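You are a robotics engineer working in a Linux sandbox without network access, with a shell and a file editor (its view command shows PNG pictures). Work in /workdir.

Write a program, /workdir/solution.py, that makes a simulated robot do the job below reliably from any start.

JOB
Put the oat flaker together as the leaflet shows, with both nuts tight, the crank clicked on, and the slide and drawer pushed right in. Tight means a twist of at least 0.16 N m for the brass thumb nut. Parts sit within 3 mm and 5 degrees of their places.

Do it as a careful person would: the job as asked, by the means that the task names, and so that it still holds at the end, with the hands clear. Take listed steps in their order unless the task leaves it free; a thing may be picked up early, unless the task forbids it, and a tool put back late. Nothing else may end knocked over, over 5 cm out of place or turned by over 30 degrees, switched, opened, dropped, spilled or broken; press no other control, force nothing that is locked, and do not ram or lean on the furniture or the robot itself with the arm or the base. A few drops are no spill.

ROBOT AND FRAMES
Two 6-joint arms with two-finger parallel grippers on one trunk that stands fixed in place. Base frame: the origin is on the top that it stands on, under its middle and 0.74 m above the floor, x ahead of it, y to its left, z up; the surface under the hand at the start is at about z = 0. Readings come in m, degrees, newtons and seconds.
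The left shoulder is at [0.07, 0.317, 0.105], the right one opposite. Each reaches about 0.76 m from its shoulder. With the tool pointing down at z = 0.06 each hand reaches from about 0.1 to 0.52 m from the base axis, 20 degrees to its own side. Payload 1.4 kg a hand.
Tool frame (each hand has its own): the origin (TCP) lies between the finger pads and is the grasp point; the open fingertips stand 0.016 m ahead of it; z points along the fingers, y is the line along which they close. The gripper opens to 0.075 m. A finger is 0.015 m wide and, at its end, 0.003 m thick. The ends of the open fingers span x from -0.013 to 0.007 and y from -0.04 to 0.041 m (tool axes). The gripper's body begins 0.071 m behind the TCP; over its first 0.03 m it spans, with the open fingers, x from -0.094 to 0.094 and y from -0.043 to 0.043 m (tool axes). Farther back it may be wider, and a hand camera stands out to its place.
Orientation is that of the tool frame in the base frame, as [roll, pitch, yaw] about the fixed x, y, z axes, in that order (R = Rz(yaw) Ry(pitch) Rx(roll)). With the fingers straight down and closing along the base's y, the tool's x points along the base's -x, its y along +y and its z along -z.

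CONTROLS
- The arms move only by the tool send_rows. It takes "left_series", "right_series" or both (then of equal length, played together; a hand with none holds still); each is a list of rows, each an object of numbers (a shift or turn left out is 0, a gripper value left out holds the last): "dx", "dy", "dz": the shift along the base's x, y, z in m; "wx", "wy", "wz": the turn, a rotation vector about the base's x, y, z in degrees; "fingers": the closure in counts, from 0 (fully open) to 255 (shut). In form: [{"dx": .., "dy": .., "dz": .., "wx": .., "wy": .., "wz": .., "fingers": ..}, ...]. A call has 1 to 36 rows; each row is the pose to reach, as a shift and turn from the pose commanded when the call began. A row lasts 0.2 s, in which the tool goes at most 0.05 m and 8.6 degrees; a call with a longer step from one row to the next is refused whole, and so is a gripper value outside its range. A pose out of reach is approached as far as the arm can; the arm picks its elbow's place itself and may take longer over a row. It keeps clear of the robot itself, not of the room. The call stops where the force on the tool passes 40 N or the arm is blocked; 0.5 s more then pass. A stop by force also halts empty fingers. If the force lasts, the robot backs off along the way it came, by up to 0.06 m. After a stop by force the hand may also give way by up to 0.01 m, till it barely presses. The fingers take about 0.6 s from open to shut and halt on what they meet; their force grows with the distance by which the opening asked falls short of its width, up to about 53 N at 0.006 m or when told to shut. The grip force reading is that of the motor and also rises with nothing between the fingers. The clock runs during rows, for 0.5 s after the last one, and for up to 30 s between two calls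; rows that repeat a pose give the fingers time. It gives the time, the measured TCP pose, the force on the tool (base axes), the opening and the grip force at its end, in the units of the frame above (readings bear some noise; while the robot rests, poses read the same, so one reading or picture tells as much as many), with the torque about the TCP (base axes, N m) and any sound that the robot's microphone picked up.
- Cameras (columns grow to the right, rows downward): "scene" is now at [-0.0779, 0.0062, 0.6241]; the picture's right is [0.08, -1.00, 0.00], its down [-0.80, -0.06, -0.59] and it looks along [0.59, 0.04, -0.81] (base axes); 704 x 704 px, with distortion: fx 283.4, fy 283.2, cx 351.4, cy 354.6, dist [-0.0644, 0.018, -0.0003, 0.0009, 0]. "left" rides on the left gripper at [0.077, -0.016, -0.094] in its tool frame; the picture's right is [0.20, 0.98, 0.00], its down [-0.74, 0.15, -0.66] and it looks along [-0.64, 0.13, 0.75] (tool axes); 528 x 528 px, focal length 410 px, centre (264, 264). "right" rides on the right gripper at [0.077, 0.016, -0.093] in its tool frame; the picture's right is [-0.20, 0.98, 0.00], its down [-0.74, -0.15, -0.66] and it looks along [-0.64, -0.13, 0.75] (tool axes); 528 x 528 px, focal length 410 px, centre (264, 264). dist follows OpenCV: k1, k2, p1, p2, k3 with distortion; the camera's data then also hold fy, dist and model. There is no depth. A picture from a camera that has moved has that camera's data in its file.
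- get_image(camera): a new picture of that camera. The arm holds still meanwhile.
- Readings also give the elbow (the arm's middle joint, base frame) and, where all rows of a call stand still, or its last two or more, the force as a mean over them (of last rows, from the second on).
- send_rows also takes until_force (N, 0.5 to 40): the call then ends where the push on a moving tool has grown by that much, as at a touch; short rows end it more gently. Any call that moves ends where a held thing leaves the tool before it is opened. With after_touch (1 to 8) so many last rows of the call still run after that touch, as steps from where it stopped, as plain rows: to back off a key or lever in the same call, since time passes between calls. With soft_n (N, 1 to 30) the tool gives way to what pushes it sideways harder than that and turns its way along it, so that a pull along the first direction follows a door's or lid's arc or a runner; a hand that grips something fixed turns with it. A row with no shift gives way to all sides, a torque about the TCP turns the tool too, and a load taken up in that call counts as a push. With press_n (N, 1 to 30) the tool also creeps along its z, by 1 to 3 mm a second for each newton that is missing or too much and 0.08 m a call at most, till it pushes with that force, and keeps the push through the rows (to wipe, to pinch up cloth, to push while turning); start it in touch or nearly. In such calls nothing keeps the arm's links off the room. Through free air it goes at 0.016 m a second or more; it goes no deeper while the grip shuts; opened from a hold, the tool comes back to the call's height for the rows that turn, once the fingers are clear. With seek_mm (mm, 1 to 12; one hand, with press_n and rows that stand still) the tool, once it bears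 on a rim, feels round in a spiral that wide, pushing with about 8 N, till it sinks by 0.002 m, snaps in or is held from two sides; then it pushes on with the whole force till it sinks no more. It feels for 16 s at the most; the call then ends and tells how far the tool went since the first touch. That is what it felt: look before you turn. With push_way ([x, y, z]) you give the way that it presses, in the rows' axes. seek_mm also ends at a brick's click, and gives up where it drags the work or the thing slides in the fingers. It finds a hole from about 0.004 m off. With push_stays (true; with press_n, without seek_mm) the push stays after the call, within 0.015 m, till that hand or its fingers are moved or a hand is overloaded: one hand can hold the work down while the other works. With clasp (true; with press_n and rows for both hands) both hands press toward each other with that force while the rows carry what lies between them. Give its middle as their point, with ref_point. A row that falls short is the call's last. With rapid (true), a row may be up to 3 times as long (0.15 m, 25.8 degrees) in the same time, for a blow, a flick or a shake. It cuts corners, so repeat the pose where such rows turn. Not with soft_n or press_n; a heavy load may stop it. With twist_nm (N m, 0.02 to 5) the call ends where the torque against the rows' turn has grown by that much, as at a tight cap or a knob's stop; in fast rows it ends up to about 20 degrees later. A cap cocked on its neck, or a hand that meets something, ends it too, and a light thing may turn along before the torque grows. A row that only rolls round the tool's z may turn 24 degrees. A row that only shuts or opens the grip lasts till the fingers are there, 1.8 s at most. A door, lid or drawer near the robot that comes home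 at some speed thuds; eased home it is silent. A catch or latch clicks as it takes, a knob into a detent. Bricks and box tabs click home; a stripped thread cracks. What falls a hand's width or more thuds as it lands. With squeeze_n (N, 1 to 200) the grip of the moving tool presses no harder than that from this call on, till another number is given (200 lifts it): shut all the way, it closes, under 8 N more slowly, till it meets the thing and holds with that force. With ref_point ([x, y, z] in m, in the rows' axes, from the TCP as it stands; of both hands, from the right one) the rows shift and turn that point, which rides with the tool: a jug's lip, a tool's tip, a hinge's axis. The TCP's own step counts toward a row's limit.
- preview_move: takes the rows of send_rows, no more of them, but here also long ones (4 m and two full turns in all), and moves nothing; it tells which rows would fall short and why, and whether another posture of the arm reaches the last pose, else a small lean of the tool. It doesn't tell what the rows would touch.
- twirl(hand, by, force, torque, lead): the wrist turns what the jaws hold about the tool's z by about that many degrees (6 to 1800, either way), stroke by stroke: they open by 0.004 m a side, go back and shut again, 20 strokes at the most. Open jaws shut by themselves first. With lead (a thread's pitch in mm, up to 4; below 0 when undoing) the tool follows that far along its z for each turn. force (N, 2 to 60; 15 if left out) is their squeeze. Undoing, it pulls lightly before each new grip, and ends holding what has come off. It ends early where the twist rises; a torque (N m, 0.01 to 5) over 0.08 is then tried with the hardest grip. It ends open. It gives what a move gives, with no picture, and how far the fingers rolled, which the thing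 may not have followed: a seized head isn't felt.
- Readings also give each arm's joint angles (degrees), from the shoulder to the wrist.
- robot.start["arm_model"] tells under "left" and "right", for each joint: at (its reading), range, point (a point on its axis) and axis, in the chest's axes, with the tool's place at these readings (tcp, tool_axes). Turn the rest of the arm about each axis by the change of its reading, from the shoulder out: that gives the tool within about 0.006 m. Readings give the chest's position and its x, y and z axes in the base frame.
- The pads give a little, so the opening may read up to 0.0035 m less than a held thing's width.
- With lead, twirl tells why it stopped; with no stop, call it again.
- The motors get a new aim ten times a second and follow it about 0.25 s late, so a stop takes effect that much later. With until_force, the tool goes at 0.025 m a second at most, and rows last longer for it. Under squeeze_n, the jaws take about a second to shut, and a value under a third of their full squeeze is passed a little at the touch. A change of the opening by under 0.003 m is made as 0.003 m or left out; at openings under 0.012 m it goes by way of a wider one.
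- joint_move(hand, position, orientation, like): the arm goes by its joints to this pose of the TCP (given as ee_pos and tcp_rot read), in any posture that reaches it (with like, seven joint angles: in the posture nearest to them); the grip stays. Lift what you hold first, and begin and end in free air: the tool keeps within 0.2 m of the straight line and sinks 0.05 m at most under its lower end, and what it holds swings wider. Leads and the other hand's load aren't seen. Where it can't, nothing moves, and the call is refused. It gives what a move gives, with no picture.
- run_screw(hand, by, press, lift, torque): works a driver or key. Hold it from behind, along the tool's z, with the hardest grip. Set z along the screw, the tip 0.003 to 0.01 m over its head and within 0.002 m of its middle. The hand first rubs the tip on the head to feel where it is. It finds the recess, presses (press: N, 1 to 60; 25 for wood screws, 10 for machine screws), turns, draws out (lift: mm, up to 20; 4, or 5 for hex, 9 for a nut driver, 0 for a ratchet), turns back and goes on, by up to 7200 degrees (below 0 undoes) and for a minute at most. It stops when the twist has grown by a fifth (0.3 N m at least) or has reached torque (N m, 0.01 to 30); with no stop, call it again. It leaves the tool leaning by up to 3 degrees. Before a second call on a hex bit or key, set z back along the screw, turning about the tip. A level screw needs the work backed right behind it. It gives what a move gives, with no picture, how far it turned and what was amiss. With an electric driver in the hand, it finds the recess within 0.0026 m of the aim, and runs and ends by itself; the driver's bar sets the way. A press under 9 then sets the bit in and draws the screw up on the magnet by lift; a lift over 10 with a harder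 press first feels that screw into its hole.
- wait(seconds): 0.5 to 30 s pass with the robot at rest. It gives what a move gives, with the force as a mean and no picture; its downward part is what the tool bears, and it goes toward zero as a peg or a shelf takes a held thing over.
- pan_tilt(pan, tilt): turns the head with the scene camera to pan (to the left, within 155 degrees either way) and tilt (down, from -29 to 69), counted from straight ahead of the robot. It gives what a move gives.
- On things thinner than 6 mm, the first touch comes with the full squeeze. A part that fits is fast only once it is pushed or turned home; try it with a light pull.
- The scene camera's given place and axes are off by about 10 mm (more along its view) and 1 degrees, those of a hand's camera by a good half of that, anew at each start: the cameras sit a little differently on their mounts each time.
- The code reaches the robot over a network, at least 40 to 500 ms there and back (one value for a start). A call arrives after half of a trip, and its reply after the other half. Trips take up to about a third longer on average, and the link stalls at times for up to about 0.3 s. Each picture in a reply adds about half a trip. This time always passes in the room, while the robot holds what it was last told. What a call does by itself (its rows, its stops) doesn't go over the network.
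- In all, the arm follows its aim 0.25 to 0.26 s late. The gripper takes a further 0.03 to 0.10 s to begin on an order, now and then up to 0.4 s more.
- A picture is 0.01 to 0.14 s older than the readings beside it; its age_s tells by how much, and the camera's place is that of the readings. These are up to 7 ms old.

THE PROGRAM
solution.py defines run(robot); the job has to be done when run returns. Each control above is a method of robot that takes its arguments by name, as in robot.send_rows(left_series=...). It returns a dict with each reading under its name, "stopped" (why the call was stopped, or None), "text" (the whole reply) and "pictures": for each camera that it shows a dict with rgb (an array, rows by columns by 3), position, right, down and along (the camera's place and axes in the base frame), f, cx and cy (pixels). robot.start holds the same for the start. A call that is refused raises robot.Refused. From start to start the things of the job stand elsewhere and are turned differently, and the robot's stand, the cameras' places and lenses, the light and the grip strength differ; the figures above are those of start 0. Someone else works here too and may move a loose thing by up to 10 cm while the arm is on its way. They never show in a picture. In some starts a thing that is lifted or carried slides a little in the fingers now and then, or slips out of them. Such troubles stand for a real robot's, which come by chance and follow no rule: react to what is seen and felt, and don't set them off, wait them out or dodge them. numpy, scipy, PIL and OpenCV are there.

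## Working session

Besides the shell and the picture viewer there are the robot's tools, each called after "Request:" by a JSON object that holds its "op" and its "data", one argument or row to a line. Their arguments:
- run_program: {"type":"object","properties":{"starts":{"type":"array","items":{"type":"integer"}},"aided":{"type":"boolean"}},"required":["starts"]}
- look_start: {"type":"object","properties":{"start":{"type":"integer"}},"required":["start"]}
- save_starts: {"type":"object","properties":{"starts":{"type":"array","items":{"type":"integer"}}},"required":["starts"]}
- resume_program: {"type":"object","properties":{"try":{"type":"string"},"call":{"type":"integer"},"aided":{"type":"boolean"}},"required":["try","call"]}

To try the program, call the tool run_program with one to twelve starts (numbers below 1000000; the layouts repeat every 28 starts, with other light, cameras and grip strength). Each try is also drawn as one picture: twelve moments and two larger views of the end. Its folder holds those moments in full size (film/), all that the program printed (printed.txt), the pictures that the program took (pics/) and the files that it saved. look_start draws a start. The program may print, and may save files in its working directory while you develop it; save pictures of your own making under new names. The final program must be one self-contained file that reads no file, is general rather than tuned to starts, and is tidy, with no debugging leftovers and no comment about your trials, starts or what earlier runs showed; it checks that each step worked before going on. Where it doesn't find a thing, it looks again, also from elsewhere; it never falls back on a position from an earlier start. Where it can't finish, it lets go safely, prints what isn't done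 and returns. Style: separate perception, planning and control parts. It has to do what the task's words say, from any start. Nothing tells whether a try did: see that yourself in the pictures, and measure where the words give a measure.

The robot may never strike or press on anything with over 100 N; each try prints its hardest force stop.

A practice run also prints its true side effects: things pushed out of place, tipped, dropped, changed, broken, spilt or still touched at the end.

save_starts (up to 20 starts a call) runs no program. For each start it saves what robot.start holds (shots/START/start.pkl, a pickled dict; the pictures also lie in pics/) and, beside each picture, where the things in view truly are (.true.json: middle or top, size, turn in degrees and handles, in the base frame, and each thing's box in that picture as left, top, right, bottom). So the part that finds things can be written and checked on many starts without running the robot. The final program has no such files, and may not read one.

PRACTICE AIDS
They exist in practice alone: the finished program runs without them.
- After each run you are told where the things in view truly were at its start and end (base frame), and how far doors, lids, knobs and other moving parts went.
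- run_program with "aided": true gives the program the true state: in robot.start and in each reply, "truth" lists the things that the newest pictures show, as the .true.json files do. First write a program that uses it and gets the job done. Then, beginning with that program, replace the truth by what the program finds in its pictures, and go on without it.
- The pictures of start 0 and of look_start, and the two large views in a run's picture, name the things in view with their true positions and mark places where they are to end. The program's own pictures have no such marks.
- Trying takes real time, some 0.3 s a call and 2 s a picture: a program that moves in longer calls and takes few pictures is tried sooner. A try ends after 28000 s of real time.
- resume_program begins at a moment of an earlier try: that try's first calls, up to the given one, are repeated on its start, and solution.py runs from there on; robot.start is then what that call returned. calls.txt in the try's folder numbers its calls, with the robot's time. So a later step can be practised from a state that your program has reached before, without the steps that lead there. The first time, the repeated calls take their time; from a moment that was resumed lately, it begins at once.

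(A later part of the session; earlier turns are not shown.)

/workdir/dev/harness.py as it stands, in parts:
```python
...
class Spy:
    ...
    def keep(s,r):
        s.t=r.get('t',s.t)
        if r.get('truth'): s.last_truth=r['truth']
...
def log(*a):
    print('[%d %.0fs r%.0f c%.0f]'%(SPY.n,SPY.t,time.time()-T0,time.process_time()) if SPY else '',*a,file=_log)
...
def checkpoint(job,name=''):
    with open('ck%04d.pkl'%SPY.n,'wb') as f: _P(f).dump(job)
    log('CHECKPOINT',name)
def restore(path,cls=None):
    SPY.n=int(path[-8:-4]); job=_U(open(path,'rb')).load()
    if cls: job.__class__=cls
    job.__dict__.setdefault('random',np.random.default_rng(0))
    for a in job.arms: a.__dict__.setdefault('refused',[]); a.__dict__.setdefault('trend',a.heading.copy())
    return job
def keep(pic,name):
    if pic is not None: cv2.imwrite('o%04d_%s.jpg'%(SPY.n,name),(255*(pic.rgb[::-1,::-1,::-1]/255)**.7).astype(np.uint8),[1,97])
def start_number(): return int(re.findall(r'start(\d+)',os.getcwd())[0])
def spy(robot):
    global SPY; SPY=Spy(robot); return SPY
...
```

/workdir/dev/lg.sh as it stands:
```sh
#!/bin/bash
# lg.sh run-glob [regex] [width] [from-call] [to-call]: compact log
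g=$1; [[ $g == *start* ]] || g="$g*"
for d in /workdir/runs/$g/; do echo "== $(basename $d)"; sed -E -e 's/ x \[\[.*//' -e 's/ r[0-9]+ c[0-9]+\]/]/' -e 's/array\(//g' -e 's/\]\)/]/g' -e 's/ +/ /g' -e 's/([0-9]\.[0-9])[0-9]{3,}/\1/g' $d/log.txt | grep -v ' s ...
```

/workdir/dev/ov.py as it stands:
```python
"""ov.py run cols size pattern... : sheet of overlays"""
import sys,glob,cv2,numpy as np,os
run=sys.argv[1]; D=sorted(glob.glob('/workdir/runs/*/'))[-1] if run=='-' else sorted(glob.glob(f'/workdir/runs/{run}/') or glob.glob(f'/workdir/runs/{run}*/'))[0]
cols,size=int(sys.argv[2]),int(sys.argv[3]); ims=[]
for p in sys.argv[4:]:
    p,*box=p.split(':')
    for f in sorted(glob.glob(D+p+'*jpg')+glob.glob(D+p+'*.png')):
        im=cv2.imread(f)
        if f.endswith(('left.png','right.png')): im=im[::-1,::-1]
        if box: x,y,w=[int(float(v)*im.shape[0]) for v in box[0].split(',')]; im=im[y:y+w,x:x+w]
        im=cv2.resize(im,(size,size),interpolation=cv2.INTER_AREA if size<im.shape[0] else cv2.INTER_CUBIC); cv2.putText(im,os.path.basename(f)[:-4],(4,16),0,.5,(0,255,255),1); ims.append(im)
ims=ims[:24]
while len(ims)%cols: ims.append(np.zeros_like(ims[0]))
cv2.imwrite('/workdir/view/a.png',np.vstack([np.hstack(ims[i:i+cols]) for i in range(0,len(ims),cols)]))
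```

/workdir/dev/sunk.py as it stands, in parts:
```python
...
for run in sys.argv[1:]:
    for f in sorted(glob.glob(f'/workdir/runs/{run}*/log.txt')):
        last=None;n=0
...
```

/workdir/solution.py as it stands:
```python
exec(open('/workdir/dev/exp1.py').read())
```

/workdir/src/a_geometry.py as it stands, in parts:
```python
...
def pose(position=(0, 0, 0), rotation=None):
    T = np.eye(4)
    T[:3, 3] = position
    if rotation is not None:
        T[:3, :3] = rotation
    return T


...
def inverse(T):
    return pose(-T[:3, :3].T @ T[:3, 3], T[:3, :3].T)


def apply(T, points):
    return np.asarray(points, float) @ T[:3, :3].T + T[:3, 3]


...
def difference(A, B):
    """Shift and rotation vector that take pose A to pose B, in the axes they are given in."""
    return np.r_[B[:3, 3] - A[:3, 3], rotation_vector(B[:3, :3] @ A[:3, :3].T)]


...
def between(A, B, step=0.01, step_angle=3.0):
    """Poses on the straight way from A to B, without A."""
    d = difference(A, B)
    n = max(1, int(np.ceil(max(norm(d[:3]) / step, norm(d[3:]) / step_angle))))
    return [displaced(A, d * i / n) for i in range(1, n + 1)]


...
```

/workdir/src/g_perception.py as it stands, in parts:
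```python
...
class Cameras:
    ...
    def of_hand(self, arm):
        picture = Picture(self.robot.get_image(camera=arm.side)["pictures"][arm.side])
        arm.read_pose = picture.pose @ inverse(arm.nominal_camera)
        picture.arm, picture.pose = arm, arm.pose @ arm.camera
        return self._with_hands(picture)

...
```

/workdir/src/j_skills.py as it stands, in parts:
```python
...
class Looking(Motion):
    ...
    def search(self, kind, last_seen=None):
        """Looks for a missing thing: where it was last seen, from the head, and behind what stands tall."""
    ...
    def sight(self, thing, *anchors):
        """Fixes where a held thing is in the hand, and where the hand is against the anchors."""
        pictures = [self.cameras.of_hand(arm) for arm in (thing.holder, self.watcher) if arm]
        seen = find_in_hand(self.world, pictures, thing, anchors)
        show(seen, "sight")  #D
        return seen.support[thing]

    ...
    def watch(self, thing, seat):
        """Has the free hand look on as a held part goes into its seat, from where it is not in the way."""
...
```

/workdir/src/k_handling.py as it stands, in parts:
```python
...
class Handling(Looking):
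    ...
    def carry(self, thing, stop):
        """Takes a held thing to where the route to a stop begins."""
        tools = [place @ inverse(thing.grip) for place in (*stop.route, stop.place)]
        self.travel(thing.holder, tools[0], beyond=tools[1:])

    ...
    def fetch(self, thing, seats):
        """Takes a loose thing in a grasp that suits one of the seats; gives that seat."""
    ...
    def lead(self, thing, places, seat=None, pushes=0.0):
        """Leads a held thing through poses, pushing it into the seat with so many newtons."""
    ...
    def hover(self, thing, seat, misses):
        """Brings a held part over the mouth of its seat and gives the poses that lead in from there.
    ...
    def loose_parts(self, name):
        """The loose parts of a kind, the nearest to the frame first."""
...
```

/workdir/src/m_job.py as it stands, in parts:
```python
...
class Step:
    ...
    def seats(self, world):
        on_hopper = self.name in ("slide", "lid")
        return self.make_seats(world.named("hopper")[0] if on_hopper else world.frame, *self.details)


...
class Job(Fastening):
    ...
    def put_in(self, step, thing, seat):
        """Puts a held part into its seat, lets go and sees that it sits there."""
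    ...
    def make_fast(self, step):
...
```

```bash
cd /workdir; sed -n 1,75p src/c_parts.py | cut -c1-170; ls runs/050_start50 | sed -n 1,200p | tr '\n' ' ' | cut -c1-1500
```

```text
# =====================================================================================
# The things, in millimetres.  Each is drawn as it sits in the flaker: x to the back, y to the left.
# =====================================================================================

BOTH = (1, -1)
CHEEK_TOP, STUD_TOP, STUD_Y, SLOT_X, GROOVE_X = 130.5, 157.6, 51.3, 15.55, 38.15
SLOT_FLOOR, GROOVE_FLOOR, BASE_TOP, CHEEK_IN, CHEEK_OUT, CHEEK_END = 107.9, 78.8, 17.8, 39.35, 63.15, 50.0
HOPPER_TOP, HOPPER_FRONT, MOUTH = 106.2, 42.0, (20.1, 25.0)


def circle(axis, middle, radius, level):
    corners = ring(axis, middle, radius, level)
    return np.vstack([corners, corners[:1]])


def knob(axis, middle, radius, start, end):
    edge = np.sign(end - start)
    return lathed(axis, middle, [(start, radius - 3), (start + edge, radius - 1), (start + 3 * edge, radius),
                                 (end - 3 * edge, radius), (end - edge, radius - 1), (end, radius - 3)], 0.3, 20)


def frame_shape():
    solids = [block((-75.3, 59.6), (-75.3, 75.3), (1.5, BASE_TOP)),
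              block((41.8, CHEEK_END), (-CHEEK_IN, CHEEK_IN), (BASE_TOP, 76.1)), block((-3, 23), (-101, 101), (0, 7), 0)]
    for side in BOTH:
        ys, upper = (CHEEK_IN * side, CHEEK_OUT * side), (GROOVE_FLOOR, CHEEK_TOP)
        solids += [block((-CHEEK_END, CHEEK_END), ys, (BASE_TOP, GROOVE_FLOOR)),
                   block((-24.1, 24.1), ys, (GROOVE_FLOOR, SLOT_FLOOR)), block((-7, 7), ys, (SLOT_FLOOR, CHEEK_TOP)),
                   rod(2, (0, side * STUD_Y), 2.8, (CHEEK_TOP, STUD_TOP), 0.7, 18)]
        for end in BOTH:
            solids += [block((24.1 * end, 35.8 * end), ys, upper), block((40.5 * end, CHEEK_END * end), ys, upper),
                       block((35.8 * end, 40.5 * end), (44.3 * side, CHEEK_OUT * side), upper)]
    return Shape(solids, spacing=0.0025)


def bush_shape():
    solids = [block((-4.7, 4.7), (-15.4, 15.4), (0.3, 5.6), 0.6)]
    for side in BOTH:
        solids.append(block((4.7 * side, 8 * side), (-15.4, 15.4), (0.3, 21.4)))
        solids += [block((8 * side, 10.85 * side), (13 * end, 15.4 * end), (0.3, 21.4)) for end in BOTH]
    return Shape(solids, spacing=0.001)


def roller_shape(right_end, *collar):
    drum = lathed(1, (0, 0), [(-34, 14), (-33, 15), (33, 15), (34, 14)], 0.6)
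    return Shape([drum, rod(1, (0, 0), 4, (-right_end, 80), sides=18), *collar], spacing=0.0015)


def clamp_shape():
    feet = [block((end * SLOT_X - 3.3, end * SLOT_X + 3.3), (-8.1, 8.1), (-7.5, 0)) for end in BOTH]
    return Shape([block((-31, 31), (-12, 12), (0, 17)), *feet], [circle(2, (0, 0), 3.5, 17)], 0.001)


def crank_shape():
    grip = lathed(1, (0, -75), [(-20, 7.5), (-23, 9.6), (-72, 9.6), (-75, 7.5)], 0.7, 20)
    arm = Solid(np.vstack([ring(1, (0, z), 6.7, y, 16) for z in (0, -75) for y in (-19.7, -13.7)]))
    return Shape([rod(1, (0, 0), 10, (-19.7, 0)), arm, grip], spacing=0.0012)


def hopper_shape():
    solids = [block((31.8 * end, 35.2 * end), (-36, 36), (-6, 0), 0.5) for end in BOTH]
    sections = ((HOPPER_FRONT, 37.8, 40), (31.9, 20.8, 40), (60.2, 60.2, 92.7), (54.3, 54.3, 92.7))
    for side in BOTH:
        wall = (54.3 * side, 60.2 * side)
        solids += [block(wall, (-60.2, 60.2), (92.7, HOPPER_TOP)), block((-54.3, 54.3), wall, (92.7, HOPPER_TOP)),
                   block((31.9 * side, HOPPER_FRONT * side), (-37.8, 37.8), (0, 40)),
                   block((-31.9, 31.9), (20.8 * side, 37.8 * side), (0, 40)),
                   Solid([(x * side, y * end, z) for x, y, z in sections for end in BOTH]),
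                   Solid([(x * end, y * side, z) for x, y, z in sections for end in BOTH])]
    slot = [(-HOPPER_FRONT, 26.4 * side, MOUTH[level]) for side, level in ((1, 0), (-1, 0), (-1, 1), (1, 1), (1, 0))]
    return Shape(solids, [slot])


def slide_shape():
    return Shape([block((0, 78.2), (-25.5, 25.5), (0, 3.4)), block((-15.5, 0), (-14.45, 14.45), (0, 17.2))], spacing=0.0012)
calls.txt ck0348.pkl ck0437.pkl film film.png log.txt o0220_locate_full_guard_block.jpg o0223_locate_guard.jpg o0226_before_grasp.jpg o0230_sight.jpg o0235_sight.jpg o0237_sight.jpg o0252_locate_guard.jpg o0255_before_grasp.jpg o0259_sight.jpg o0262_sight.jpg o0264_sight.jpg o0268_sight.jpg o0277_sight.jpg o0277_sight_b.jpg o0282_sight.jpg o0282_sight_b.jpg o0287_sight.jpg o0287_sight_b.jpg o0292_sight.jpg o0292_sight_b.jpg o0297_sight.jpg o0297_sight_b.jpg o0302_sight.jpg o0302_sight_b.jpg o0311_sight.jpg o0313_sight.jpg o0317_sight.jpg o0326_sight.jpg o0326_sight_b.jpg o0331_sight.jpg o0331_sight_b.jpg o0336_sight.jpg o0336_sight_b.jpg o0341_sight.jpg o0341_sight_b.jpg o0348_inspect.jpg o0348_inspect_b.jpg o0354_locate_guard.jpg o0357_before_grasp.jpg o0361_sight.jpg o0364_sight.jpg o0366_sight.jpg o0370_sight.jpg o0379_sight.jpg o0379_sight_b.jpg o0384_sight.jpg o0384_sight_b.jpg o0389_sight.jpg o0389_sight_b.jpg o0394_sight.jpg o0394_sight_b.jpg o0399_sight.jpg o0399_sight_b.jpg o0404_sight.jpg o0404_sight_b.jpg o0413_sight.jpg o0415_sight.jpg o0419_sight.jpg o0428_sight.jpg o0428_sight_b.jpg o0437_inspect.jpg o0437_inspect_b.jpg pics printed.txt solution.py 
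```

```bash
cd /workdir; cat > dev/exp1.py <<'EOF'
exec(open('/workdir/dev/harness.py').read())
def corners(s,g,seat):
    F=inverse(s.world.frame.place); e=apply(F,seat.edge); far=apply(s.world.frame.place,e*[1,-1,1])
    def at(T):
        p=[apply(F@T@inverse(seat.home),q)*1e3 for q in (seat.edge,far)]
        return np.r_[p[0]-[e[0]*1e3-0.45,0,130.5],p[1]-[e[0]*1e3-0.45,0,130.5]].round(1)
    return at
def run(robot):
    robot=spy(robot); s=restore('/workdir/runs/049_start50/ck0216.pkl')
    try:
        step=s.steps[6]; seats=step.seats(s.world)
        g=s.loose_parts('guard')[0]; seat=s.fetch(g,seats); s.carry(g,seat); s.watch(g,seat); s.sight(g,seat.base)
        step.seat=seat; checkpoint(s,'watching'); at=corners(s,g,seat)
        for tr in range(3):
            places=s.hover(g,seat,[])
            log('row 0',at(places[0]),at(g.pose))
            for k,T in enumerate(places[1:],1):
                s.lead(g,[T]); log('row',k,at(T),at(g.pose),g.holder.force)
                if k in (4,8,11) and tr<2: keep(s.cameras.of_hand(s.watcher),'w%d'%k)
            clear = pose(-0.018 * seat.inward) @ seat.at(seat.entry[-1])
            s.lead(g, [clear] + between(clear, seat.route[0], 0.004, 4))
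    except Exception: log(traceback.format_exc())
EOF
```

```text
(no output)
```

Request:
{"op": "resume_program", "data": {
  "try": "049_start50",
  "call": 216
}}

```text
start 50: the program ran to its end; ended at 381 s after 79 calls; force stops 0; side effects: flaker guard2 is still touched; picture: runs/051_start50/film.png
truly, at the start (base frame, m): bronze bush middle [0.203, -0.058, 0.011], turned -176.0 degrees; bronze bush middle [0.23, -0.005, 0.011], turned 175.0 degrees; bronze bush middle [0.247, 0.176, 0.011], turned -107.0 degrees; bronze bush middle [0.52, 0.221, 0.011], turned -124.0 degrees; long roller middle [0.381, 0.204, 0.024], turned 166.0 degrees; short roller middle [0.443, 0.194, 0.024], turned -14.0 degrees; clear guard middle [0.266, 0.352, 0.035], turned -102.0 degrees; bearing clamp middle [0.381, 0.401, 0.012], turned -144.0 degrees; clear guard middle [0.313, 0.343, 0.035], turned -102.0 degrees; oat hopper middle [0.542, -0.027, 0.056], turned -169.0 degrees; feed slide middle [0.394, -0.327, 0.009], turned 54.0 degrees; hopper lid middle [0.594, -0.292, 0.02], turned -117.0 degrees; flake drawer middle [0.189, -0.414, 0.029], turned -139.0 degrees; brass thumb nut middle [0.226, -0.117, 0.008], turned -152.0 degrees; brass thumb nut middle [0.243, -0.163, 0.008], turned 83.0 degrees; flaker crank middle [0.386, -0.181, 0.01], turned -6.0 degrees
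truly, at the end (base frame, m): bronze bush middle [0.366, -0.051, 0.119], turned 91.0 degrees; bronze bush middle [0.365, 0.051, 0.119], turned -90.0 degrees; bronze bush middle [0.334, 0.051, 0.119], turned -89.0 degrees; bronze bush middle [0.335, -0.051, 0.119], turned -90.0 degrees; long roller middle [0.335, -0.007, 0.119], turned 0.0 degrees; short roller middle [0.365, 0.0, 0.119], turned 0.0 degrees; clear guard middle [0.266, 0.352, 0.035], turned -101.0 degrees; bearing clamp middle [0.381, 0.401, 0.012], turned -144.0 degrees; clear guard middle [0.376, 0.001, 0.175], turned 91.0 degrees; bearing clamp middle [0.437, 0.569, 0.012], turned -83.0 degrees; oat hopper middle [0.542, -0.027, 0.056], turned -169.0 degrees; feed slide middle [0.394, -0.327, 0.009], turned 54.0 degrees; hopper lid middle [0.594, -0.292, 0.02], turned -117.0 degrees; flake drawer middle [0.189, -0.414, 0.029], turned -139.0 degrees; brass thumb nut middle [0.226, -0.117, 0.008], turned -152.0 degrees; brass thumb nut middle [0.243, -0.163, 0.008], turned 83.0 degrees
```

```bash
cd /workdir; N=60 dev/lg.sh 051_start50 'row|CHECK|Error' 150 | cut -d']' -f2-; ls runs/051_start50 | grep _w; python3 dev/ov.py 051_start50 3 528 'o*_w*'
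```

```text
== 051_start50
 CHECKPOINT watching
 row 0 [ 2.3 -41.7 4. 0.5 44.8 12.8] [ 0.8 -40.5 0.7 -1.1 46. 9.9]
 row 1 [ 2.4 -41.7 -0. 0.5 44.8 8.8] [ 2.3 -41.5 -2.2 0.3 45. 7.2] [ 1.5 -2.5 1.8]
 row 2 [ 2.4 -41.7 -2.5 0.5 44.8 6.3] [ 2. -41.8 -2.4 0. 44.7 6.6] [ 1.7 -2.5 2.8]
 row 3 [ 0.5 -43.5 -3. -1.4 43. 5.8] [ 1.7 -42.4 -2.3 -0.5 44.2 6.5] [ 3.1 -2.3 3.8]
 row 4 [ -2.5 -46.5 -3.3 -4.4 40. 5.5] [ 0.7 -44.8 -1.8 -1.7 41.7 7.1] [ 2.3 -1.1 2. ]
 row 5 [ -3.5 -47.5 -3.6 -4.8 39.3 2.1] [ 0.5 -46.2 -2.4 -1.3 40.6 3.8] [ 2.2 -2.9 2.5]
 row 6 [ -3.5 -47.5 -3.8 -4.1 39.5 -1.1] [ 0.4 -46.5 -2.4 -1.1 40.4 0.8] [ 2.2 -2.2 1.7]
 row 7 [ -3.5 -46.5 -4. -3.4 40.5 -4.9] [ -0.1 -46.4 0.2 -0. 40.6 -0.2] [ 1.6 -1.9 1.8]
 row 8 [ -3.6 -45.5 -4.5 -3.2 41.5 -6.3] [ 0.6 -46.4 0.2 0.9 40.6 -2. ] [-3.4 2.5 -2.5]
 row 9 [ -3.6 -43.5 -5.5 -3.6 43.5 -5.5] [ 0.3 -45.2 -2. 0.7 41.8 -3. ] [-2.2 1.5 -0.9]
 row 10 [ -2.5 -42.5 -7. -2.5 44.5 -7. ] [ 0.5 -44.7 -2.8 1. 42.3 -3.8] [-4.3 1.8 -3.4]
 row 11 [ -1.5 -44.5 -9. -1.5 42.5 -9. ] [ 0.4 -45.1 -5.8 0.6 41.9 -6.4] [-3.7 2.9 -3.7]
 row 12 [ -0.5 -43.5 -12. -0.5 43.5 -12. ] [ 0.5 -44.9 -9. 0.4 42.1 -9.7] [-5.2 1.5 -3.3]
 row 13 [ 0.5 -43.5 -15. 0.5 43.5 -15. ] [ 0.2 -45.1 -11.5 0.5 41.9 -12.4] [-1.9 0. 0. ]
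 row 0 [ 2.3 -41.7 4. 0.5 44.8 12.8] [ 2.7 -39.2 -1.1 0.5 47.3 8. ]
 row 1 [ 2.4 -41.7 -0. 0.5 44.8 8.8] [ 3.1 -40.8 -1.1 0.9 45.7 7.8] [ 2.7 -1.1 2.4]
 row 2 [ 2.4 -41.7 -2.5 0.5 44.8 6.3] [ 3. -40.8 -1.2 0.9 45.8 7.5] [ 2.1 -2.3 2.9]
 row 3 [ 0.5 -43.5 -3. -1.4 43. 5.8] [ 1.7 -41.3 -2.1 -0.6 45.2 7.1] [ 1.6 -1.7 1.7]
 row 4 [ -2.5 -46.5 -3.3 -4.4 40. 5.5] [ 1. -42. -2.3 -1.8 44.4 7.6] [2.2 0.6 1.3]
 row 5 [ -3.5 -47.5 -3.6 -4.8 39.3 2.1] [ 1.5 -42.2 -4.1 -1.1 44.5 3.1] [ 2.8 -3.2 3.4]
 row 6 [ -3.5 -47.5 -3.8 -4.1 39.5 -1.1] [ 1.2 -42.6 -3. -0.7 44.3 1.1] [ 2.3 -2.6 3.7]
 row 7 [ -3.5 -46.5 -4. -3.4 40.5 -4.9] [ 1.4 -45.6 0. 0.9 41.4 -0.7] [ 0.5 -1.3 2.8]
 row 8 [ -3.6 -45.5 -4.5 -3.2 41.5 -6.3] [ 0.9 -46.2 0.3 1. 40.8 -1.7] [-2.1 2.1 -2.1]
 row 9 [ -3.6 -43.5 -5.5 -3.6 43.5 -5.5] [ 1.1 -45.3 -0.9 1. 41.7 -1.8] [-2.4 1.9 -2.2]
 row 10 [ -2.5 -42.5 -7. -2.5 44.5 -7. ] [ 0.8 -44.3 -2.4 1. 42.7 -3.7] [-2.9 1. -1.5]
 row 11 [ -1.5 -44.5 -9. -1.5 42.5 -9. ] [ 1.2 -44.8 -5.7 1.4 42.2 -6.2] [-5. 2.4 -2.2]
 row 12 [ -0.5 -43.5 -12. -0.5 43.5 -12. ] [ 1. -44.4 -9.7 1.3 42.6 -10. ] [-5.5 3.7 -4.3]
 row 13 [ 0.5 -43.5 -15. 0.5 43.5 -15. ] [ 0.8 -44.1 -13.9 0.8 42.9 -13.8] [-3.9 1.5 -2.6]
 row 0 [ 2.3 -41.7 4. 0.5 44.8 12.8] [ 0.9 -39.7 -0.9 -0.8 46.8 8.3]
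 row 1 [ 2.4 -41.7 -0. 0.5 44.8 8.8] [ 2.2 -40.6 -3.5 0.3 45.9 5.8] [ 1.4 -1. 1.5]
 row 2 [ 2.4 -41.7 -2.5 0.5 44.8 6.3] [ 2.9 -40.4 -4.3 0.9 46.1 4.9] [ 1.8 -3.3 2.2]
 row 3 [ 0.5 -43.5 -3. -1.4 43. 5.8] [ 1.8 -41.2 -5.3 -0.4 45.3 4.2] [ 2.4 -1.4 0.9]
 row 4 [ -2.5 -46.5 -3.3 -4.4 40. 5.5] [ 1.7 -41.8 -5.8 -1.5 44.6 4.1] [2.7 0.2 0. ]
 row 5 [ -3.5 -47.5 -3.6 -4.8 39.3 2.1] [ 1.1 -42.6 -5.5 -1.2 44.1 1.7] [ 2.3 -2.4 2.2]
 row 6 [ -3.5 -47.5 -3.8 -4.1 39.5 -1.1] [ 0.5 -43.2 -2.8 -1.2 43.7 1. ] [ 1.8 -2.5 1.7]
 row 7 [ -3.5 -46.5 -4. -3.4 40.5 -4.9] [ 1.4 -45.9 -1.1 1. 41.1 -2.2] [ 2.7 -2.4 2.1]
 row 8 [ -3.6 -45.5 -4.5 -3.2 41.5 -6.3] [ 0.8 -45.1 -0.3 0.9 41.8 -2.5] [-3.4 3.7 -2.9]
 row 9 [ -3.6 -43.5 -5.5 -3.6 43.5 -5.5] [ 0.7 -44.8 -1.7 1. 42.2 -2.6] [-0.7 0.4 -0.9]
 row 10 [ -2.5 -42.5 -7. -2.5 44.5 -7. ] [ 0.7 -44.8 -2.2 0.8 42.2 -3.4] [-3.2 0.8 -2.9]
 row 11 [ -1.5 -44.5 -9. -1.5 42.5 -9. ] [ 0.5 -44.9 -5.8 0.7 42.1 -6.3] [ 0.7 -0.7 1.1]
 row 12 [ -0.5 -43.5 -12. -0.5 43.5 -12. ] [ 0.4 -44.8 -10. 0.2 42.2 -10.5] [-4. 2.1 -3. ]
 row 13 [ 0.5 -43.5 -15. 0.5 43.5 -15. ] [ 0.2 -44.8 -12.2 0.6 42.2 -12.6] [-4.5 1.8 -3.1]
o0246_w4.jpg
o0251_w8.jpg
o0255_w11.jpg
o0266_w4.jpg
o0271_w8.jpg
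o0275_w11.jpg
```

View /workdir/view/a.png

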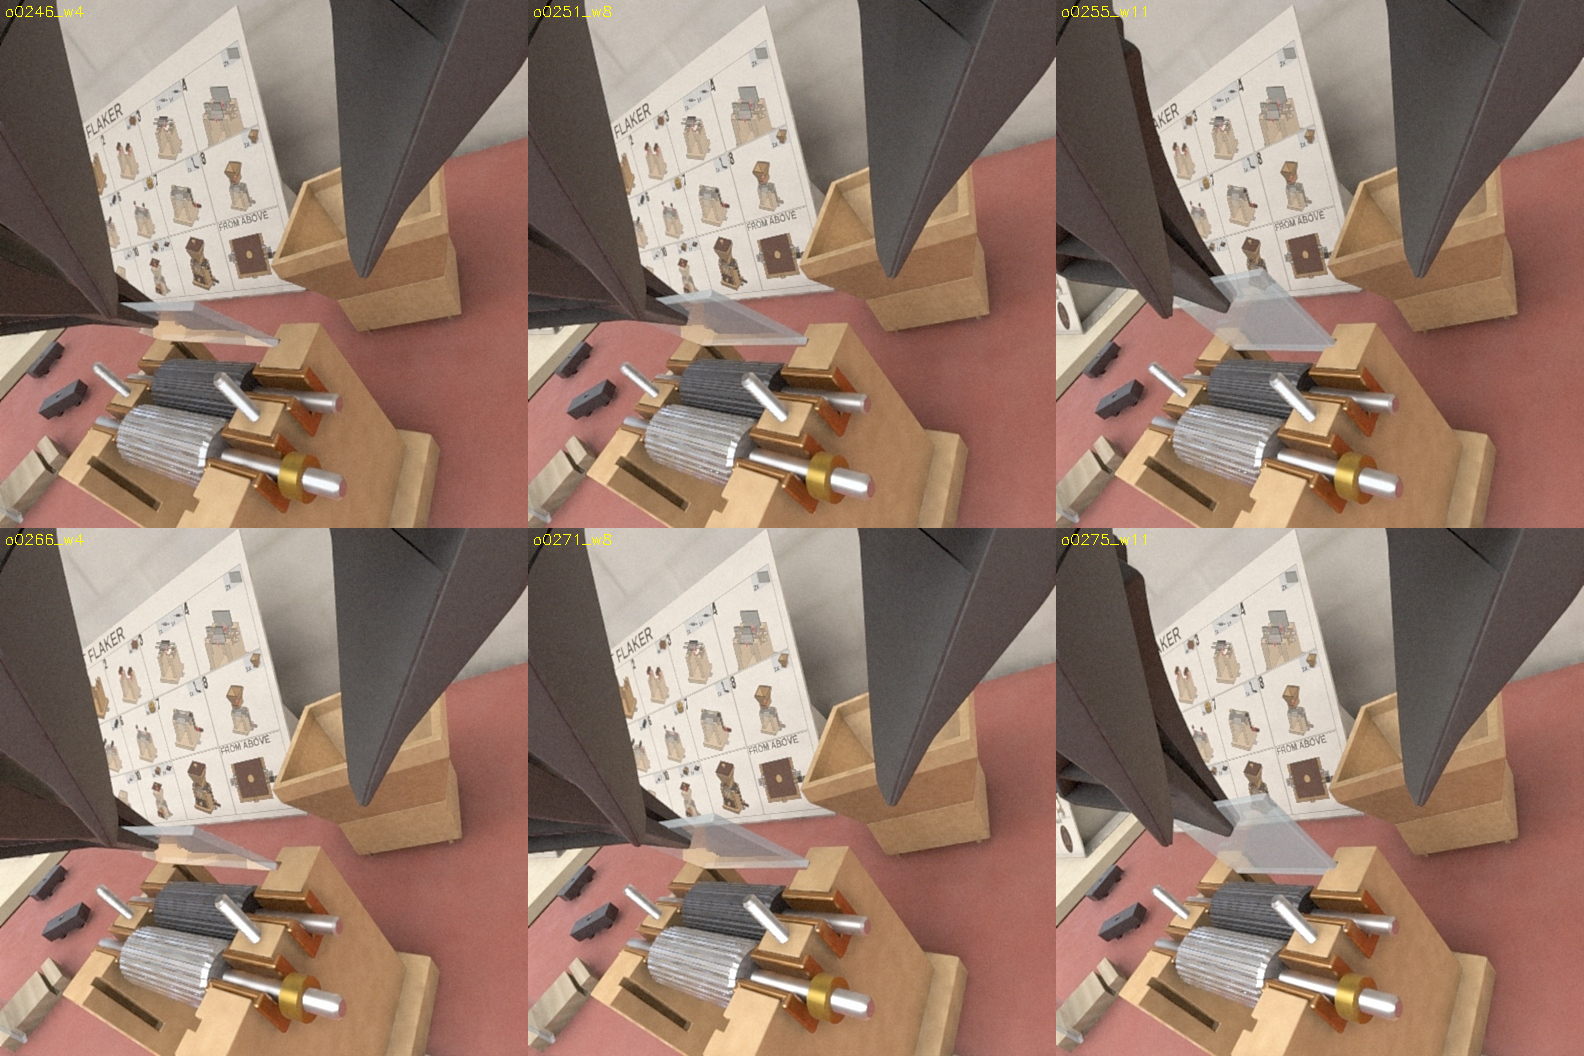

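```bash
cd /workdir; grep -H "CHECKPOINT long roller" runs/049_start*/log.txt | cut -c1-60; cat > dev/exp1.py <<'EOF'
exec(open('/workdir/dev/harness.py').read())
def ck(run,title):
    d='/workdir/runs/%s_start%d'%(run,start_number())
    n=int([l for l in open(d+'/log.txt') if 'CHECKPOINT '+title in l][0][1:].split()[0]); return '%s/ck%04d.pkl'%(d,n)
OLD=[(-1,-1,-4,1,1,1),(-1,-1,0,1,1,1),(-1,-1,2.5,1,1,1),(0,0,3,1,1,1),(3,3,3.3,1,1,1),(4,4,3.6,1,.65,.85),(4,4,3.8,1,.3,.7),(4,3,4,1,-.1,.5),(4,2,4.5,.8,-.2,0),(4,0,5.5,.6,0,0),(3,-1,7,.4,0,0),(2,1,9,.2,0,0),(1,0,12,.05,0,0),(0,0,15,0,0,0)]
NEW=[(-1,-1,-4,1,1,1),(-1,-1,0,1,1,1),(-1,-1,3,1,1,1),(-.3,0,4,1,1,1),(2,3,4.5,1,1,1),(3,4,5,1,1,1),(3,4,5,1,.65,.85),(3,4,5.3,1,.3,.7),(3,3.5,5.6,1,.05,.55),(3,3,5.8,.95,0,.2),(3,2,6,.8,-.1,0),(3,0,6.5,.6,0,0),(2.5,-1,7.5,.4,0,0),(2,1,9,.2,0,0),(1,0,12,.05,0,0),(0,0,15,0,0,0)]
def entry(rows,side,twist):
    inward=-Z; sides=np.array((-X,side*Y)); rows=np.array(rows,float)
    sweeps=np.where(np.arange(len(rows))[:,None]<3,-np.array((1.9,1.8)),rows[:,:2])
    return np.c_[sweeps@sides+np.outer(rows[:,2],inward),rows[:,3:5]*(24,6)@np.cross(sides,inward)+np.outer(rows[:,5]*twist,np.cross(sides[1],sides[0]))]
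def run(robot):
    robot=spy(robot); s=restore(ck('049','long roller'))
    try:
      for step in s.steps[6:8]:
        seats=step.seats(s.world)
        g=s.loose_parts('guard')[0]; seat=s.fetch(g,seats); s.carry(g,seat); s.sight(g,seat.base)
        side=np.sign(apply(inverse(s.world.frame.place),seat.edge)[1]); res={}
        for tr in range(6):
          for name,rows,tw in (('A',OLD,0),('B',OLD,2.2),('C',NEW,2.2)):
            seat.entry=entry(rows,side,tw)
            places=s.hover(g,seat,[])
            s.lead(g,places[1:]+places[-1:],seat,np.zeros(len(places)))
            short=seat.out(g.pose)-seat.out(seat.route[-1]); res.setdefault(name,[]).append(round(short*1e3))
            log('entered',name,difference(seat.route[-1],g.pose)*U)
            up=pose(-(0.006+max(0,0.015-short))*seat.inward)@g.pose
            s.lead(g,between(g.pose,up,0.006)+between(up,seat.route[0],0.004,4))
        print(step.title,g.holder.side,side,res)
        s.put_in(step,g,seat); s.make_fast(step)
    except Exception: log(traceback.format_exc())
EOF
```

```text
runs/049_start48/log.txt:[243 400s r385 c42] CHECKPOINT long
runs/049_start49/log.txt:[322 547s r509 c65] CHECKPOINT long
runs/049_start50/log.txt:[216 308s r330 c29] CHECKPOINT long
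runs/049_start51/log.txt:[297 467s r451 c47] CHECKPOINT long
runs/049_start52/log.txt:[221 297s r306 c32] CHECKPOINT long
runs/049_start53/log.txt:[260 448s r433 c35] CHECKPOINT long
runs/049_start54/log.txt:[281 519s r490 c42] CHECKPOINT long
runs/049_start55/log.txt:[257 502s r455 c32] CHECKPOINT long
```

Request:
{"op": "resume_program", "data": {
  "try": "049_start50",
  "call": 216
}}

```text
start 50: the program ran to its end; ended at 673 s after 213 calls; force stops 0; side effects: none; picture: runs/052_start50/film.png
truly, at the start (base frame, m): bronze bush middle [0.203, -0.058, 0.011], turned -176.0 degrees; bronze bush middle [0.23, -0.005, 0.011], turned 175.0 degrees; bronze bush middle [0.247, 0.176, 0.011], turned -107.0 degrees; bronze bush middle [0.52, 0.221, 0.011], turned -124.0 degrees; long roller middle [0.381, 0.204, 0.024], turned 166.0 degrees; short roller middle [0.443, 0.194, 0.024], turned -14.0 degrees; clear guard middle [0.266, 0.352, 0.035], turned -102.0 degrees; bearing clamp middle [0.381, 0.401, 0.012], turned -144.0 degrees; clear guard middle [0.313, 0.343, 0.035], turned -102.0 degrees; oat hopper middle [0.542, -0.027, 0.056], turned -169.0 degrees; feed slide middle [0.394, -0.327, 0.009], turned 54.0 degrees; hopper lid middle [0.594, -0.292, 0.02], turned -117.0 degrees; flake drawer middle [0.189, -0.414, 0.029], turned -139.0 degrees; brass thumb nut middle [0.226, -0.117, 0.008], turned -152.0 degrees; brass thumb nut middle [0.243, -0.163, 0.008], turned 83.0 degrees; flaker crank middle [0.386, -0.181, 0.01], turned -6.0 degrees
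truly, at the end (base frame, m): bronze bush middle [0.365, -0.051, 0.119], turned 90.0 degrees; bronze bush middle [0.365, 0.051, 0.119], turned -90.0 degrees; bronze bush middle [0.335, 0.051, 0.119], turned -90.0 degrees; bronze bush middle [0.335, -0.051, 0.119], turned -90.0 degrees; long roller middle [0.335, -0.007, 0.119], turned 0.0 degrees; short roller middle [0.365, 0.0, 0.118], turned 0.0 degrees; clear guard middle [0.312, 0.0, 0.108], turned 90.0 degrees; bearing clamp middle [0.381, 0.401, 0.012], turned -144.0 degrees; clear guard middle [0.388, 0.0, 0.108], turned 90.0 degrees; bearing clamp middle [0.437, 0.569, 0.012], turned -83.0 degrees; oat hopper middle [0.542, -0.027, 0.056], turned -169.0 degrees; feed slide middle [0.394, -0.327, 0.009], turned 54.0 degrees; hopper lid middle [0.594, -0.292, 0.02], turned -117.0 degrees; flake drawer middle [0.189, -0.414, 0.029], turned -139.0 degrees; brass thumb nut middle [0.226, -0.117, 0.008], turned -152.0 degrees; brass thumb nut middle [0.243, -0.163, 0.008], turned 83.0 degrees
back guard left -1.0 {'A': [4, 4, 2, 3, 3, 16], 'B': [3, 3, 3, 2, 16, 3], 'C': [3, 1, 4, 16, 2, 3]}
front guard left 1.0 {'A': [13, 14, 14, 14, 13, 13], 'B': [14, 14, 14, 14, 13, 13], 'C': [2, 2, 14, 2, 3, 13]}
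```

```bash
cd /workdir; N=70 dev/lg.sh 052_start50 'entered|Error' 110 | cut -d']' -f2- | sed -n 18,45p
```

```text
 entered B [ 0.62 -1.74 3.26 -0.33 -0.64 -0.25]
 entered C [ 0.59 -1.84 2.28 -0.53 -0.53 -0.37]
 entered 0 short 3.4 [ 0.07 -2.17 3.02 -0.51 -0.44 -0.32] [-3. 0. -0.9]
 entered A [-2.52 1.06 13.89 -0.61 -0.84 0.06]
 entered B [-1.72 0.99 14.74 -1.27 -1.16 0.1 ]
 entered C [ 0.91 -1.99 2.87 -0.49 -0.57 -0.14]
 entered A [-1.41 -1.75 15.29 -1.67 -1.03 -0.01]
 entered B [-1.65 2.17 14.52 -0.96 -1.21 0.13]
 entered C [ 1.11 -2.72 2.09 -0.61 -0.55 -0. ]
 entered A [-2.15 0.9 14.3 -0.96 -1.2 0.25]
 entered B [-1.67 1.79 14.35 -0.83 -1.15 0.19]
 entered C [-0.27 1.47 14.47 -0.81 -1.84 0.35]
 entered A [-2. 2. 14.36 -0.71 -1.16 0.04]
 entered B [-3.11 1.41 14.37 -0.98 -0.9 0.05]
 entered C [ 0.87 -3.34 2.35 -1.04 -0.47 -0.15]
 entered A [-3.03 1.61 13.92 -1.12 -1. 0.11]
 entered B [-2.14 1.72 14.03 -1.02 -1.05 0.38]
 entered C [ 0.64 -3.56 3.9 -0.88 -0.59 -0. ]
 entered A [-2.57 1.64 14.18 -0.9 -0.97 0.06]
 entered B [-4.13 0.56 13.83 -0.97 -0.63 0.24]
 entered C [-0.3 1.38 14.13 -0.93 -1.37 0.34]
 entered 0 short 13.4 [-0.27 1.39 14.14 -0.9 -1.61 0.15] [-2.8 1.7 1.6]
 entered 1 short 13.3 [-1.91 0.19 14.09 -0.97 -0.99 0.18] [-1.8 1.9 1.9]
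 entered 2 short 4.5 [ 0.41 -1.78 4.38 0.14 -0.25 -0.19] [-1.8 1.4 -1.8]
```

```bash
cd /workdir; cat > dev/gbias.py <<'EOF'
import re,glob,sys
for f in sorted(sum([glob.glob('/workdir/runs/%s*/log.txt'%r) for r in sys.argv[1:]],[])):
    on=False; out=[]
    for l in open(f):
        m=re.search(r"moves (\w+).*?\[\('(\w+)', (\d+), array\(\[(.*?)\]\)",l)
        if m: on=m.group(1)=='guard'; arm=m.group(2); g=m.group(3); tz=m.group(4); n=0
        if on and ' hover ' in l: hv=[float(v) for v in l.split('[')[2].split(']')[0].split()]; n+=1
        if on and 'fit sight guard' in l: sx=l.split(' x ')[1].strip()
        if on and 'closed' in l: cl=[float(v) for v in l.split('[')[2].split(']')[0].split()]
        if on and ' sunk 1.5' in l:
            e=[float(v) for v in l.split('[')[2].split(']')[0].split()]
            out.append('%s g%s n%d closed x%.1f z%.1f hov y %.1f end y %.1f'%(arm[0],g,n,cl[0],cl[2],hv[1],e[1]))
    if out: print(f.split('/')[-2],' | '.join(out))
EOF
python3 dev/gbias.py 045 046 047 048 049; sed -n 1,86p src/g_perception.py; grep -n "def find_in_hand" -A32 src/g_perception.py
```

```text
047_start41 r g12 n1 closed x-1.3 z-0.7 hov y -1.1 end y 1.7 | l g12 n2 closed x-0.1 z-0.4 hov y 1.6 end y 0.1
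047_start46 r g16 n1 closed x-1.3 z-2.9 hov y 0.5 end y 0.5 | r g18 n1 closed x-0.6 z0.6 hov y 1.0 end y 0.9
047_start66 l g8 n1 closed x-1.2 z-2.1 hov y -1.3 end y 0.8 | l g12 n1 closed x0.3 z-1.1 hov y -2.4 end y 0.9
049_start48 l g12 n1 closed x-0.5 z-0.9 hov y -1.7 end y -0.6 | l g16 n2 closed x-0.2 z-1.0 hov y 1.0 end y 0.3
049_start49 l g12 n7 closed x-0.9 z-1.1 hov y 1.7 end y -2.1 | l g18 n1 closed x-1.1 z-1.2 hov y 1.6 end y -1.5
049_start50 l g12 n1 closed x-1.6 z-0.8 hov y -0.6 end y -1.7 | l g18 n3 closed x-1.9 z-0.5 hov y 2.8 end y -1.1
049_start51 l g12 n15 closed x-0.9 z-1.2 hov y 2.6 end y -1.9 | l g18 n1 closed x-0.4 z-0.3 hov y 6.7 end y -1.1
049_start52 l g30 n1 closed x0.5 z-0.9 hov y 0.0 end y 0.8 | l g22 n1 closed x0.8 z-1.1 hov y 0.1 end y 0.1
049_start53 l g12 n1 closed x-1.4 z0.6 hov y 1.4 end y -2.9 | l g18 n1 closed x0.7 z0.6 hov y 1.9 end y -1.6
049_start54 l g12 n2 closed x-0.7 z-2.1 hov y -1.1 end y 0.1 | l g16 n13 closed x0.2 z-1.3 hov y -0.9 end y 0.1
049_start55 l g8 n1 closed x-1.1 z-0.3 hov y 1.3 end y -2.2 | l g12 n2 closed x-1.0 z-2.0 hov y 1.2 end y 0.9
# =====================================================================================
# Perception: where the things and the hands are
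# =====================================================================================

HAND_SPREADS = np.array([0.002, 0.002, 0.002, 0.4, 0.4, 0.4])
ON_TABLE = np.array([0.01, 0.01, 0.0001, 0.05, 0.05, 10])
AS_GRASPED = np.array([0.0005, 0.0001, 0.0005, 0.12, 0.15, 0.12])
IN_HAND = np.array([0.004, 0.0005, 0.004, 0.7, 6, 0.7])
ANYHOW = np.array([0.004, 0.004, 0.004, 5, 5, 5])


def hiding_shapes(world, picture, thing):
    """The other things, in the camera's frame, that may stand in front of a thing."""
    back = inverse(picture.pose)
    target = apply(back, thing.middle)
    found = []
    for other in world.things:
        middle = apply(back, other.middle)
        along = np.clip(middle @ target / (target @ target), 0, 1)
        if other is not thing and not other.shape.clear and other.kind.name != "obstacle" \
                and norm(middle - along * target) < other.shape.radius + along * thing.shape.radius:
            found.append((other.shape, back @ other.pose, 0.0))
    return found


class Adjustment:
    """Fits things, and the hands that carry them and the cameras, to pictures taken at rest.

    free maps each thing that may be out of place to its spreads: in the base's axes, or in the tool's
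    if it is held.  The anchors are taken as they are.  The search for the things begins at the given steps.
    """

    def __init__(self, world, pictures, free, anchors=(), reaches=(16, 6, 4, 3, 2, 2), steps=0.0, hands=HAND_SPREADS):
        self.free, self.things = list(free), list(free) + list(anchors)
        carriers = [picture.arm for picture in pictures] + [thing.holder for thing in free]
        self.arms = [arm for arm in world.arms if arm in carriers]
        self.tools = {arm: displaced(arm.pose, -arm.correction) for arm in self.arms}
        self.before = {thing: (thing.grip if thing.holder else thing.place, thing.middle) for thing in free}
        pairs = [(picture, thing, hiding_shapes(world, picture, thing)) for thing in self.things for picture in pictures]

        def layout(x):
            self._unpack(x)
            eyes = {p: inverse(self.hands[p.arm] @ p.arm.camera if p.arm else p.pose) for p in pictures}
            return [(p, thing.shape, eyes[p] @ self.poses.get(thing, thing.place), others) for p, thing, others in pairs]

        start = np.concatenate([arm.correction for arm in self.arms] + [np.zeros(6 * len(free)) + steps])
        self.fit = Fit(layout, np.concatenate([hands] * len(self.arms) + list(free.values())), start, reaches)
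        counts = np.reshape(self.fit.counts, (len(self.things), -1))
        supports = np.reshape(self.fit.supports, counts.shape)
        self.count = dict(zip(self.things, counts.sum(1)))
        self.support = dict(zip(self.things, (supports * counts).sum(1) / np.maximum(counts.sum(1), 1e-6)))

    def _unpack(self, x):
        steps = x.reshape(-1, 6)
        self.corrections = dict(zip(self.arms, steps))
        self.hands = {arm: displaced(self.tools[arm], step) for arm, step in self.corrections.items()}
        self.poses, self.grips = {}, {}
        for thing, step in zip(self.free, steps[len(self.arms):]):
            T, middle = self.before[thing]
            if thing.holder:
                self.grips[thing] = displaced(np.eye(4), step) @ T
                self.poses[thing] = self.hands[thing.holder] @ self.grips[thing]
            else:
                self.poses[thing] = displaced(pose(middle), step) @ pose(-middle) @ T

    def merit(self, thing):
        """How many more of a thing's edge points were found than chance would give."""
        return (self.support[thing] - 0.25) * self.count[thing]

    def rank(self, thing):
        """A thing's support, marked down where little of it shows."""
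        return self.support[thing] * self.count[thing] / (self.count[thing] + 40)

    def moved(self, thing):
        return apply(self.poses[thing], thing.shape.middle) - self.before[thing][1]

    def accept(self):
        for arm, step in self.corrections.items():
            arm.correction = step.copy()
        for thing in self.free:
            if thing.holder:
                thing.grip = self.grips[thing]
            else:
                thing.place = self.poses[thing]
        return self

158:def find_in_hand(world, pictures, thing, anchors=()):
159-    """Fits a held thing, which stays as it was grasped unless the pictures clearly show otherwise."""
160-    thing.grip = thing.grasped
161-    spreads = IN_HAND + 40 * abs(apply(thing.grip, thing.shape.middle)[1]) * np.r_[0, 0, 0, 1, 0, 1]
162-    unmoved = Adjustment(world, pictures, {thing: AS_GRASPED}, anchors)
163-    fits = [Adjustment(world, pictures, {thing: spreads}, anchors, (24, 12, 8, 6, 4, 3, 2, 2))]
164-    if max(unmoved.support[thing], fits[0].support[thing]) < 0.6:
165-        fits += [Adjustment(world, pictures, {thing: spreads}, anchors, (12, 8, 6, 4, 3, 2, 2), step)
166-                 for step in slips(pictures[0], thing, spreads)]
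167-    moved = max(fits, key=lambda fit: fit.merit(thing))
168-    if moved.merit(thing) < unmoved.merit(thing) + 0.1 * unmoved.count[thing]:
169-        return unmoved.accept()
170-    thing.grasped = moved.grips[thing]
171-    return moved.accept()
172-
173-
174-def find_in_seat(world, pictures, thing, seat):
175-    """The best fit of a part that was let go somewhere on the way into its seat."""
176-    believed, trials = thing.place, []
177-    for thing.place in seat.guesses(believed):
178-        trials.append(Adjustment(world, pictures, {thing: ANYHOW / 4}, [seat.base], (10, 6, 4, 3, 2, 2)))
179-        if trials[-1].support[thing] > 0.72:
180-            break
181-    thing.place = believed
182-    return max(trials, key=lambda trial: trial.merit(thing))
183-
184-
185-def slot_darkness(world, picture, hopper, end):
186-    """How much darker than the wall above and below it is where the slot would be at one end; None if hidden."""
187-    points = MM * np.array([((HOPPER_FRONT + 0.1) * end, y, np.mean(MOUTH) + dz)
188-                            for dz in np.arange(-9, 10) for y in range(-20, 21, 4)])
189-    T = inverse(picture.pose) @ hopper.pose
190-    seen = apply(T, points)
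```

```bash
cd /workdir; python3 - <<'EOF'
s=open('/workdir/dev/exp1.py').read()
s=s.replace("(('A',OLD,0),('B',OLD,2.2),('C',NEW,2.2))","(('A',OLD,0),('D',DEEP,2.2),('C',NEW,2.2))")
s=s.replace("def entry(","DEEP=np.array(OLD,float); DEEP[2:11,2]+=[.5,1,1.3,1.5,1.5,1.5,1.5,1,.5]\ndef entry(")
open('/workdir/dev/exp1.py','w').write(s)
EOF
```

```text
(no output)
```

Request:
{"op": "resume_program", "data": {
  "try": "049_start54",
  "call": 281
}}

```text
start 54: the program ran to its end; ended at 946 s after 223 calls; force stops 0; side effects: none; picture: runs/053_start54/film.png
truly, at the start (base frame, m): bronze bush middle [0.226, 0.059, 0.011], turned -57.0 degrees; bronze bush middle [0.484, 0.429, 0.011], turned 124.0 degrees; bronze bush middle [0.475, -0.043, 0.011], turned 42.0 degrees; bronze bush middle [0.116, -0.108, 0.011], turned 48.0 degrees; long roller middle [0.407, 0.265, 0.024], turned 155.0 degrees; short roller middle [0.466, 0.244, 0.024], turned -25.0 degrees; clear guard middle [0.251, 0.233, 0.035], turned -67.0 degrees; bearing clamp middle [0.125, 0.183, 0.012], turned -15.0 degrees; clear guard middle [0.295, 0.252, 0.035], turned -67.0 degrees; bearing clamp middle [0.286, 0.417, 0.012], turned 124.0 degrees; oat hopper middle [0.565, -0.153, 0.056], turned -165.0 degrees; feed slide middle [0.323, -0.259, 0.009], turned -84.0 degrees; hopper lid middle [0.462, -0.449, 0.02], turned 107.0 degrees; flake drawer middle [0.205, -0.414, 0.029], turned -61.0 degrees; brass thumb nut middle [0.307, -0.154, 0.008], turned -99.0 degrees; brass thumb nut middle [0.187, -0.244, 0.008], turned 19.0 degrees
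truly, at the end (base frame, m): bronze bush middle [0.365, 0.051, 0.119], turned -90.0 degrees; bronze bush middle [0.335, 0.051, 0.119], turned 90.0 degrees; bronze bush middle [0.335, -0.051, 0.119], turned -90.0 degrees; bronze bush middle [0.365, -0.051, 0.119], turned -90.0 degrees; long roller middle [0.335, -0.006, 0.118], turned 0.0 degrees; short roller middle [0.365, 0.0, 0.118], turned 0.0 degrees; clear guard middle [0.388, 0.0, 0.108], turned -90.0 degrees; bearing clamp middle [0.125, 0.183, 0.012], turned -15.0 degrees; clear guard middle [0.312, 0.0, 0.108], turned -90.0 degrees; oat hopper middle [0.565, -0.153, 0.056], turned -165.0 degrees; feed slide middle [0.323, -0.259, 0.009], turned -84.0 degrees; hopper lid middle [0.462, -0.449, 0.02], turned 107.0 degrees; flake drawer middle [0.205, -0.414, 0.029], turned -61.0 degrees; brass thumb nut middle [0.307, -0.154, 0.008], turned -99.0 degrees; brass thumb nut middle [0.187, -0.244, 0.008], turned 19.0 degrees; flaker crank middle [0.415, -0.164, 0.01], turned 6.0 degrees
back guard left -1.0 {'A': [2, 4, 16, 4, 4, 1], 'D': [2, 3, 1, 4, 3, 3], 'C': [3, 3, 3, 4, 2, 3]}
front guard left 1.0 {'A': [15, 14, 14, 14, 14, 14], 'D': [14, 2, 14, 14, 14, 14], 'C': [3, 14, 14, 14, 4, 14]}
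```

```bash
cd /workdir; N=200 dev/lg.sh 053_start54 'entered|hover|closed|error' 110 | cut -d']' -f2- | tail -48 | paste - - | cut -c1-170 | sed -E 's/\] \[[^]]*\]/]/'
```

```text
 closed 3.2 3.8 [-1.42 0.06 -1.27 0.03 -0.05 0.15]	 hover [-2.5 -0.27 -3.06 0.32 0.39 -0.45] [-2.5 -0.27 -3.06]
 entered A [-3.06 3.9 14.96 -0.58 -1.01 0.28]	 hover [-2.77 -1.41 -0.65 0.1 0.2 0.16]
 entered D [-0.89 -0.67 15.24 -1.41 -1.5 0.2 ]	 hover [-1.61 0.58 -1.44 0.15 0.11 -0.25]
 entered C [ 2.14 0.69 2.85 -0.16 -0.71 0.12]	 hover [-3.03 -0.7 -2.12 0.55 0.6 0.17]
 entered A [-1.57 -1.23 15.16 -1.36 -1.28 0.22]	 hover [-2.19 -0.73 -1.62 0.41 0.43 -0.21]
 entered D [ 1.44 -0.02 2.04 -0.13 -0.69 0.07]	 hover [-2.35 0.38 -1.28 0.26 0.39 0.28]
 entered C [-0.22 -0.61 15.35 -1.48 -1.64 0.28]	 hover [-2.34 -0.03 -2.07 0.28 0.59 0.06]
 entered A [-1.6 -1.07 15.04 -1.56 -1.27 -0.1 ]	 hover [-1.35 -0.56 -1.04 0.16 0. 0.04]
 entered D [-0.17 0.16 15.17 -1.36 -1.24 0.11]	 hover [-3.17 0.26 -2.08 0.38 0.13 0.02]
 entered C [ 0.01 -0.6 15.32 -1.16 -1.79 0.04]	 hover [-2.89 0.16 -2.26 0.44 0.38 -0.03]
 entered A [-3.67 4.02 14.22 -0.43 -0.73 0.21]	 hover [-2.99 -1.19 0.04 0.24 0.4 -0.27]
 entered D [-0.03 -0.03 15.22 -1.36 -1.58 0.17]	 hover [-1.57 1.5 0.09 0.24 0.23 0.14]
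 entered C [ 0.02 -0.22 14.91 -1.24 -1.45 0.17]	 hover [-2.99 -0.43 -2.37 0.36 0.41 -0.02]
 entered A [-2.58 -0.39 14.95 -1.47 -1.29 0.28]	 hover [-2.75 -0.35 0.06 0.28 0.21 0.03]
 entered D [ 0.11 -0.62 15.09 -1.15 -1.45 0.15]	 hover [-2.23 0.11 -1.39 0.23 0.29 -0.2 ]
 entered C [ 1.44 -0.09 4.11 -0.22 -0.63 -0.04]	 hover [-1.91 -0.47 -2.01 0.32 0.44 0.07]
 entered A [-2.6 -0.53 15.15 -1.54 -0.91 -0.04]	 hover [-1.53 0.46 -0.11 0.17 0.03 -0.01]
 entered D [-0.78 2.92 14.47 -0.46 -1.19 0.15]	 hover [-2.06 0.88 -1.33 0.33 0.29 -0.09]
 entered C [-1.02 -1.2 15.31 -1.53 -1.53 0.28]	 hover [-0.89 1.01 -1.88 0.52 0.14 -0.2 ]
 entered 0 short 13.9 [-0.67 -0.66 14.97 -1.32 -1.84 0.06]	 hover [-2.37 0.29 0.14 0.14 0.46 0.18] [-2.85 1.07 -1.11]
 entered 1 short 14.0 [-0.57 -1.83 15.07 -1.34 -0.98 0.12]	 hover [-0.74 -1.59 1.93 0.18 0.23 -0.38] [-2.49 -0.54 0.74]
 entered 2 short 14.2 [ 0.11 3.09 14.59 -0.44 -1.12 0.18]	 hover [-0.08 0.06 -0.53 0.18 0.15 0.1 ] [-2.24 0.86 -1.17]
 entered 3 short 14.1 [-0.65 4.2 14.36 -0.33 -0.75 0.2 ]	 hover [-1.73 0.86 -1.17 0.39 0.16 -0.17] [-3.53 0.54 -1.93]
 entered 4 short 1.4 [ 1.19 -0. 1.53 -0.12 -0.13 -0.12]	 error guard [-0.12 -0.23 -0.49 -0.05 0.1 -0.21]
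```

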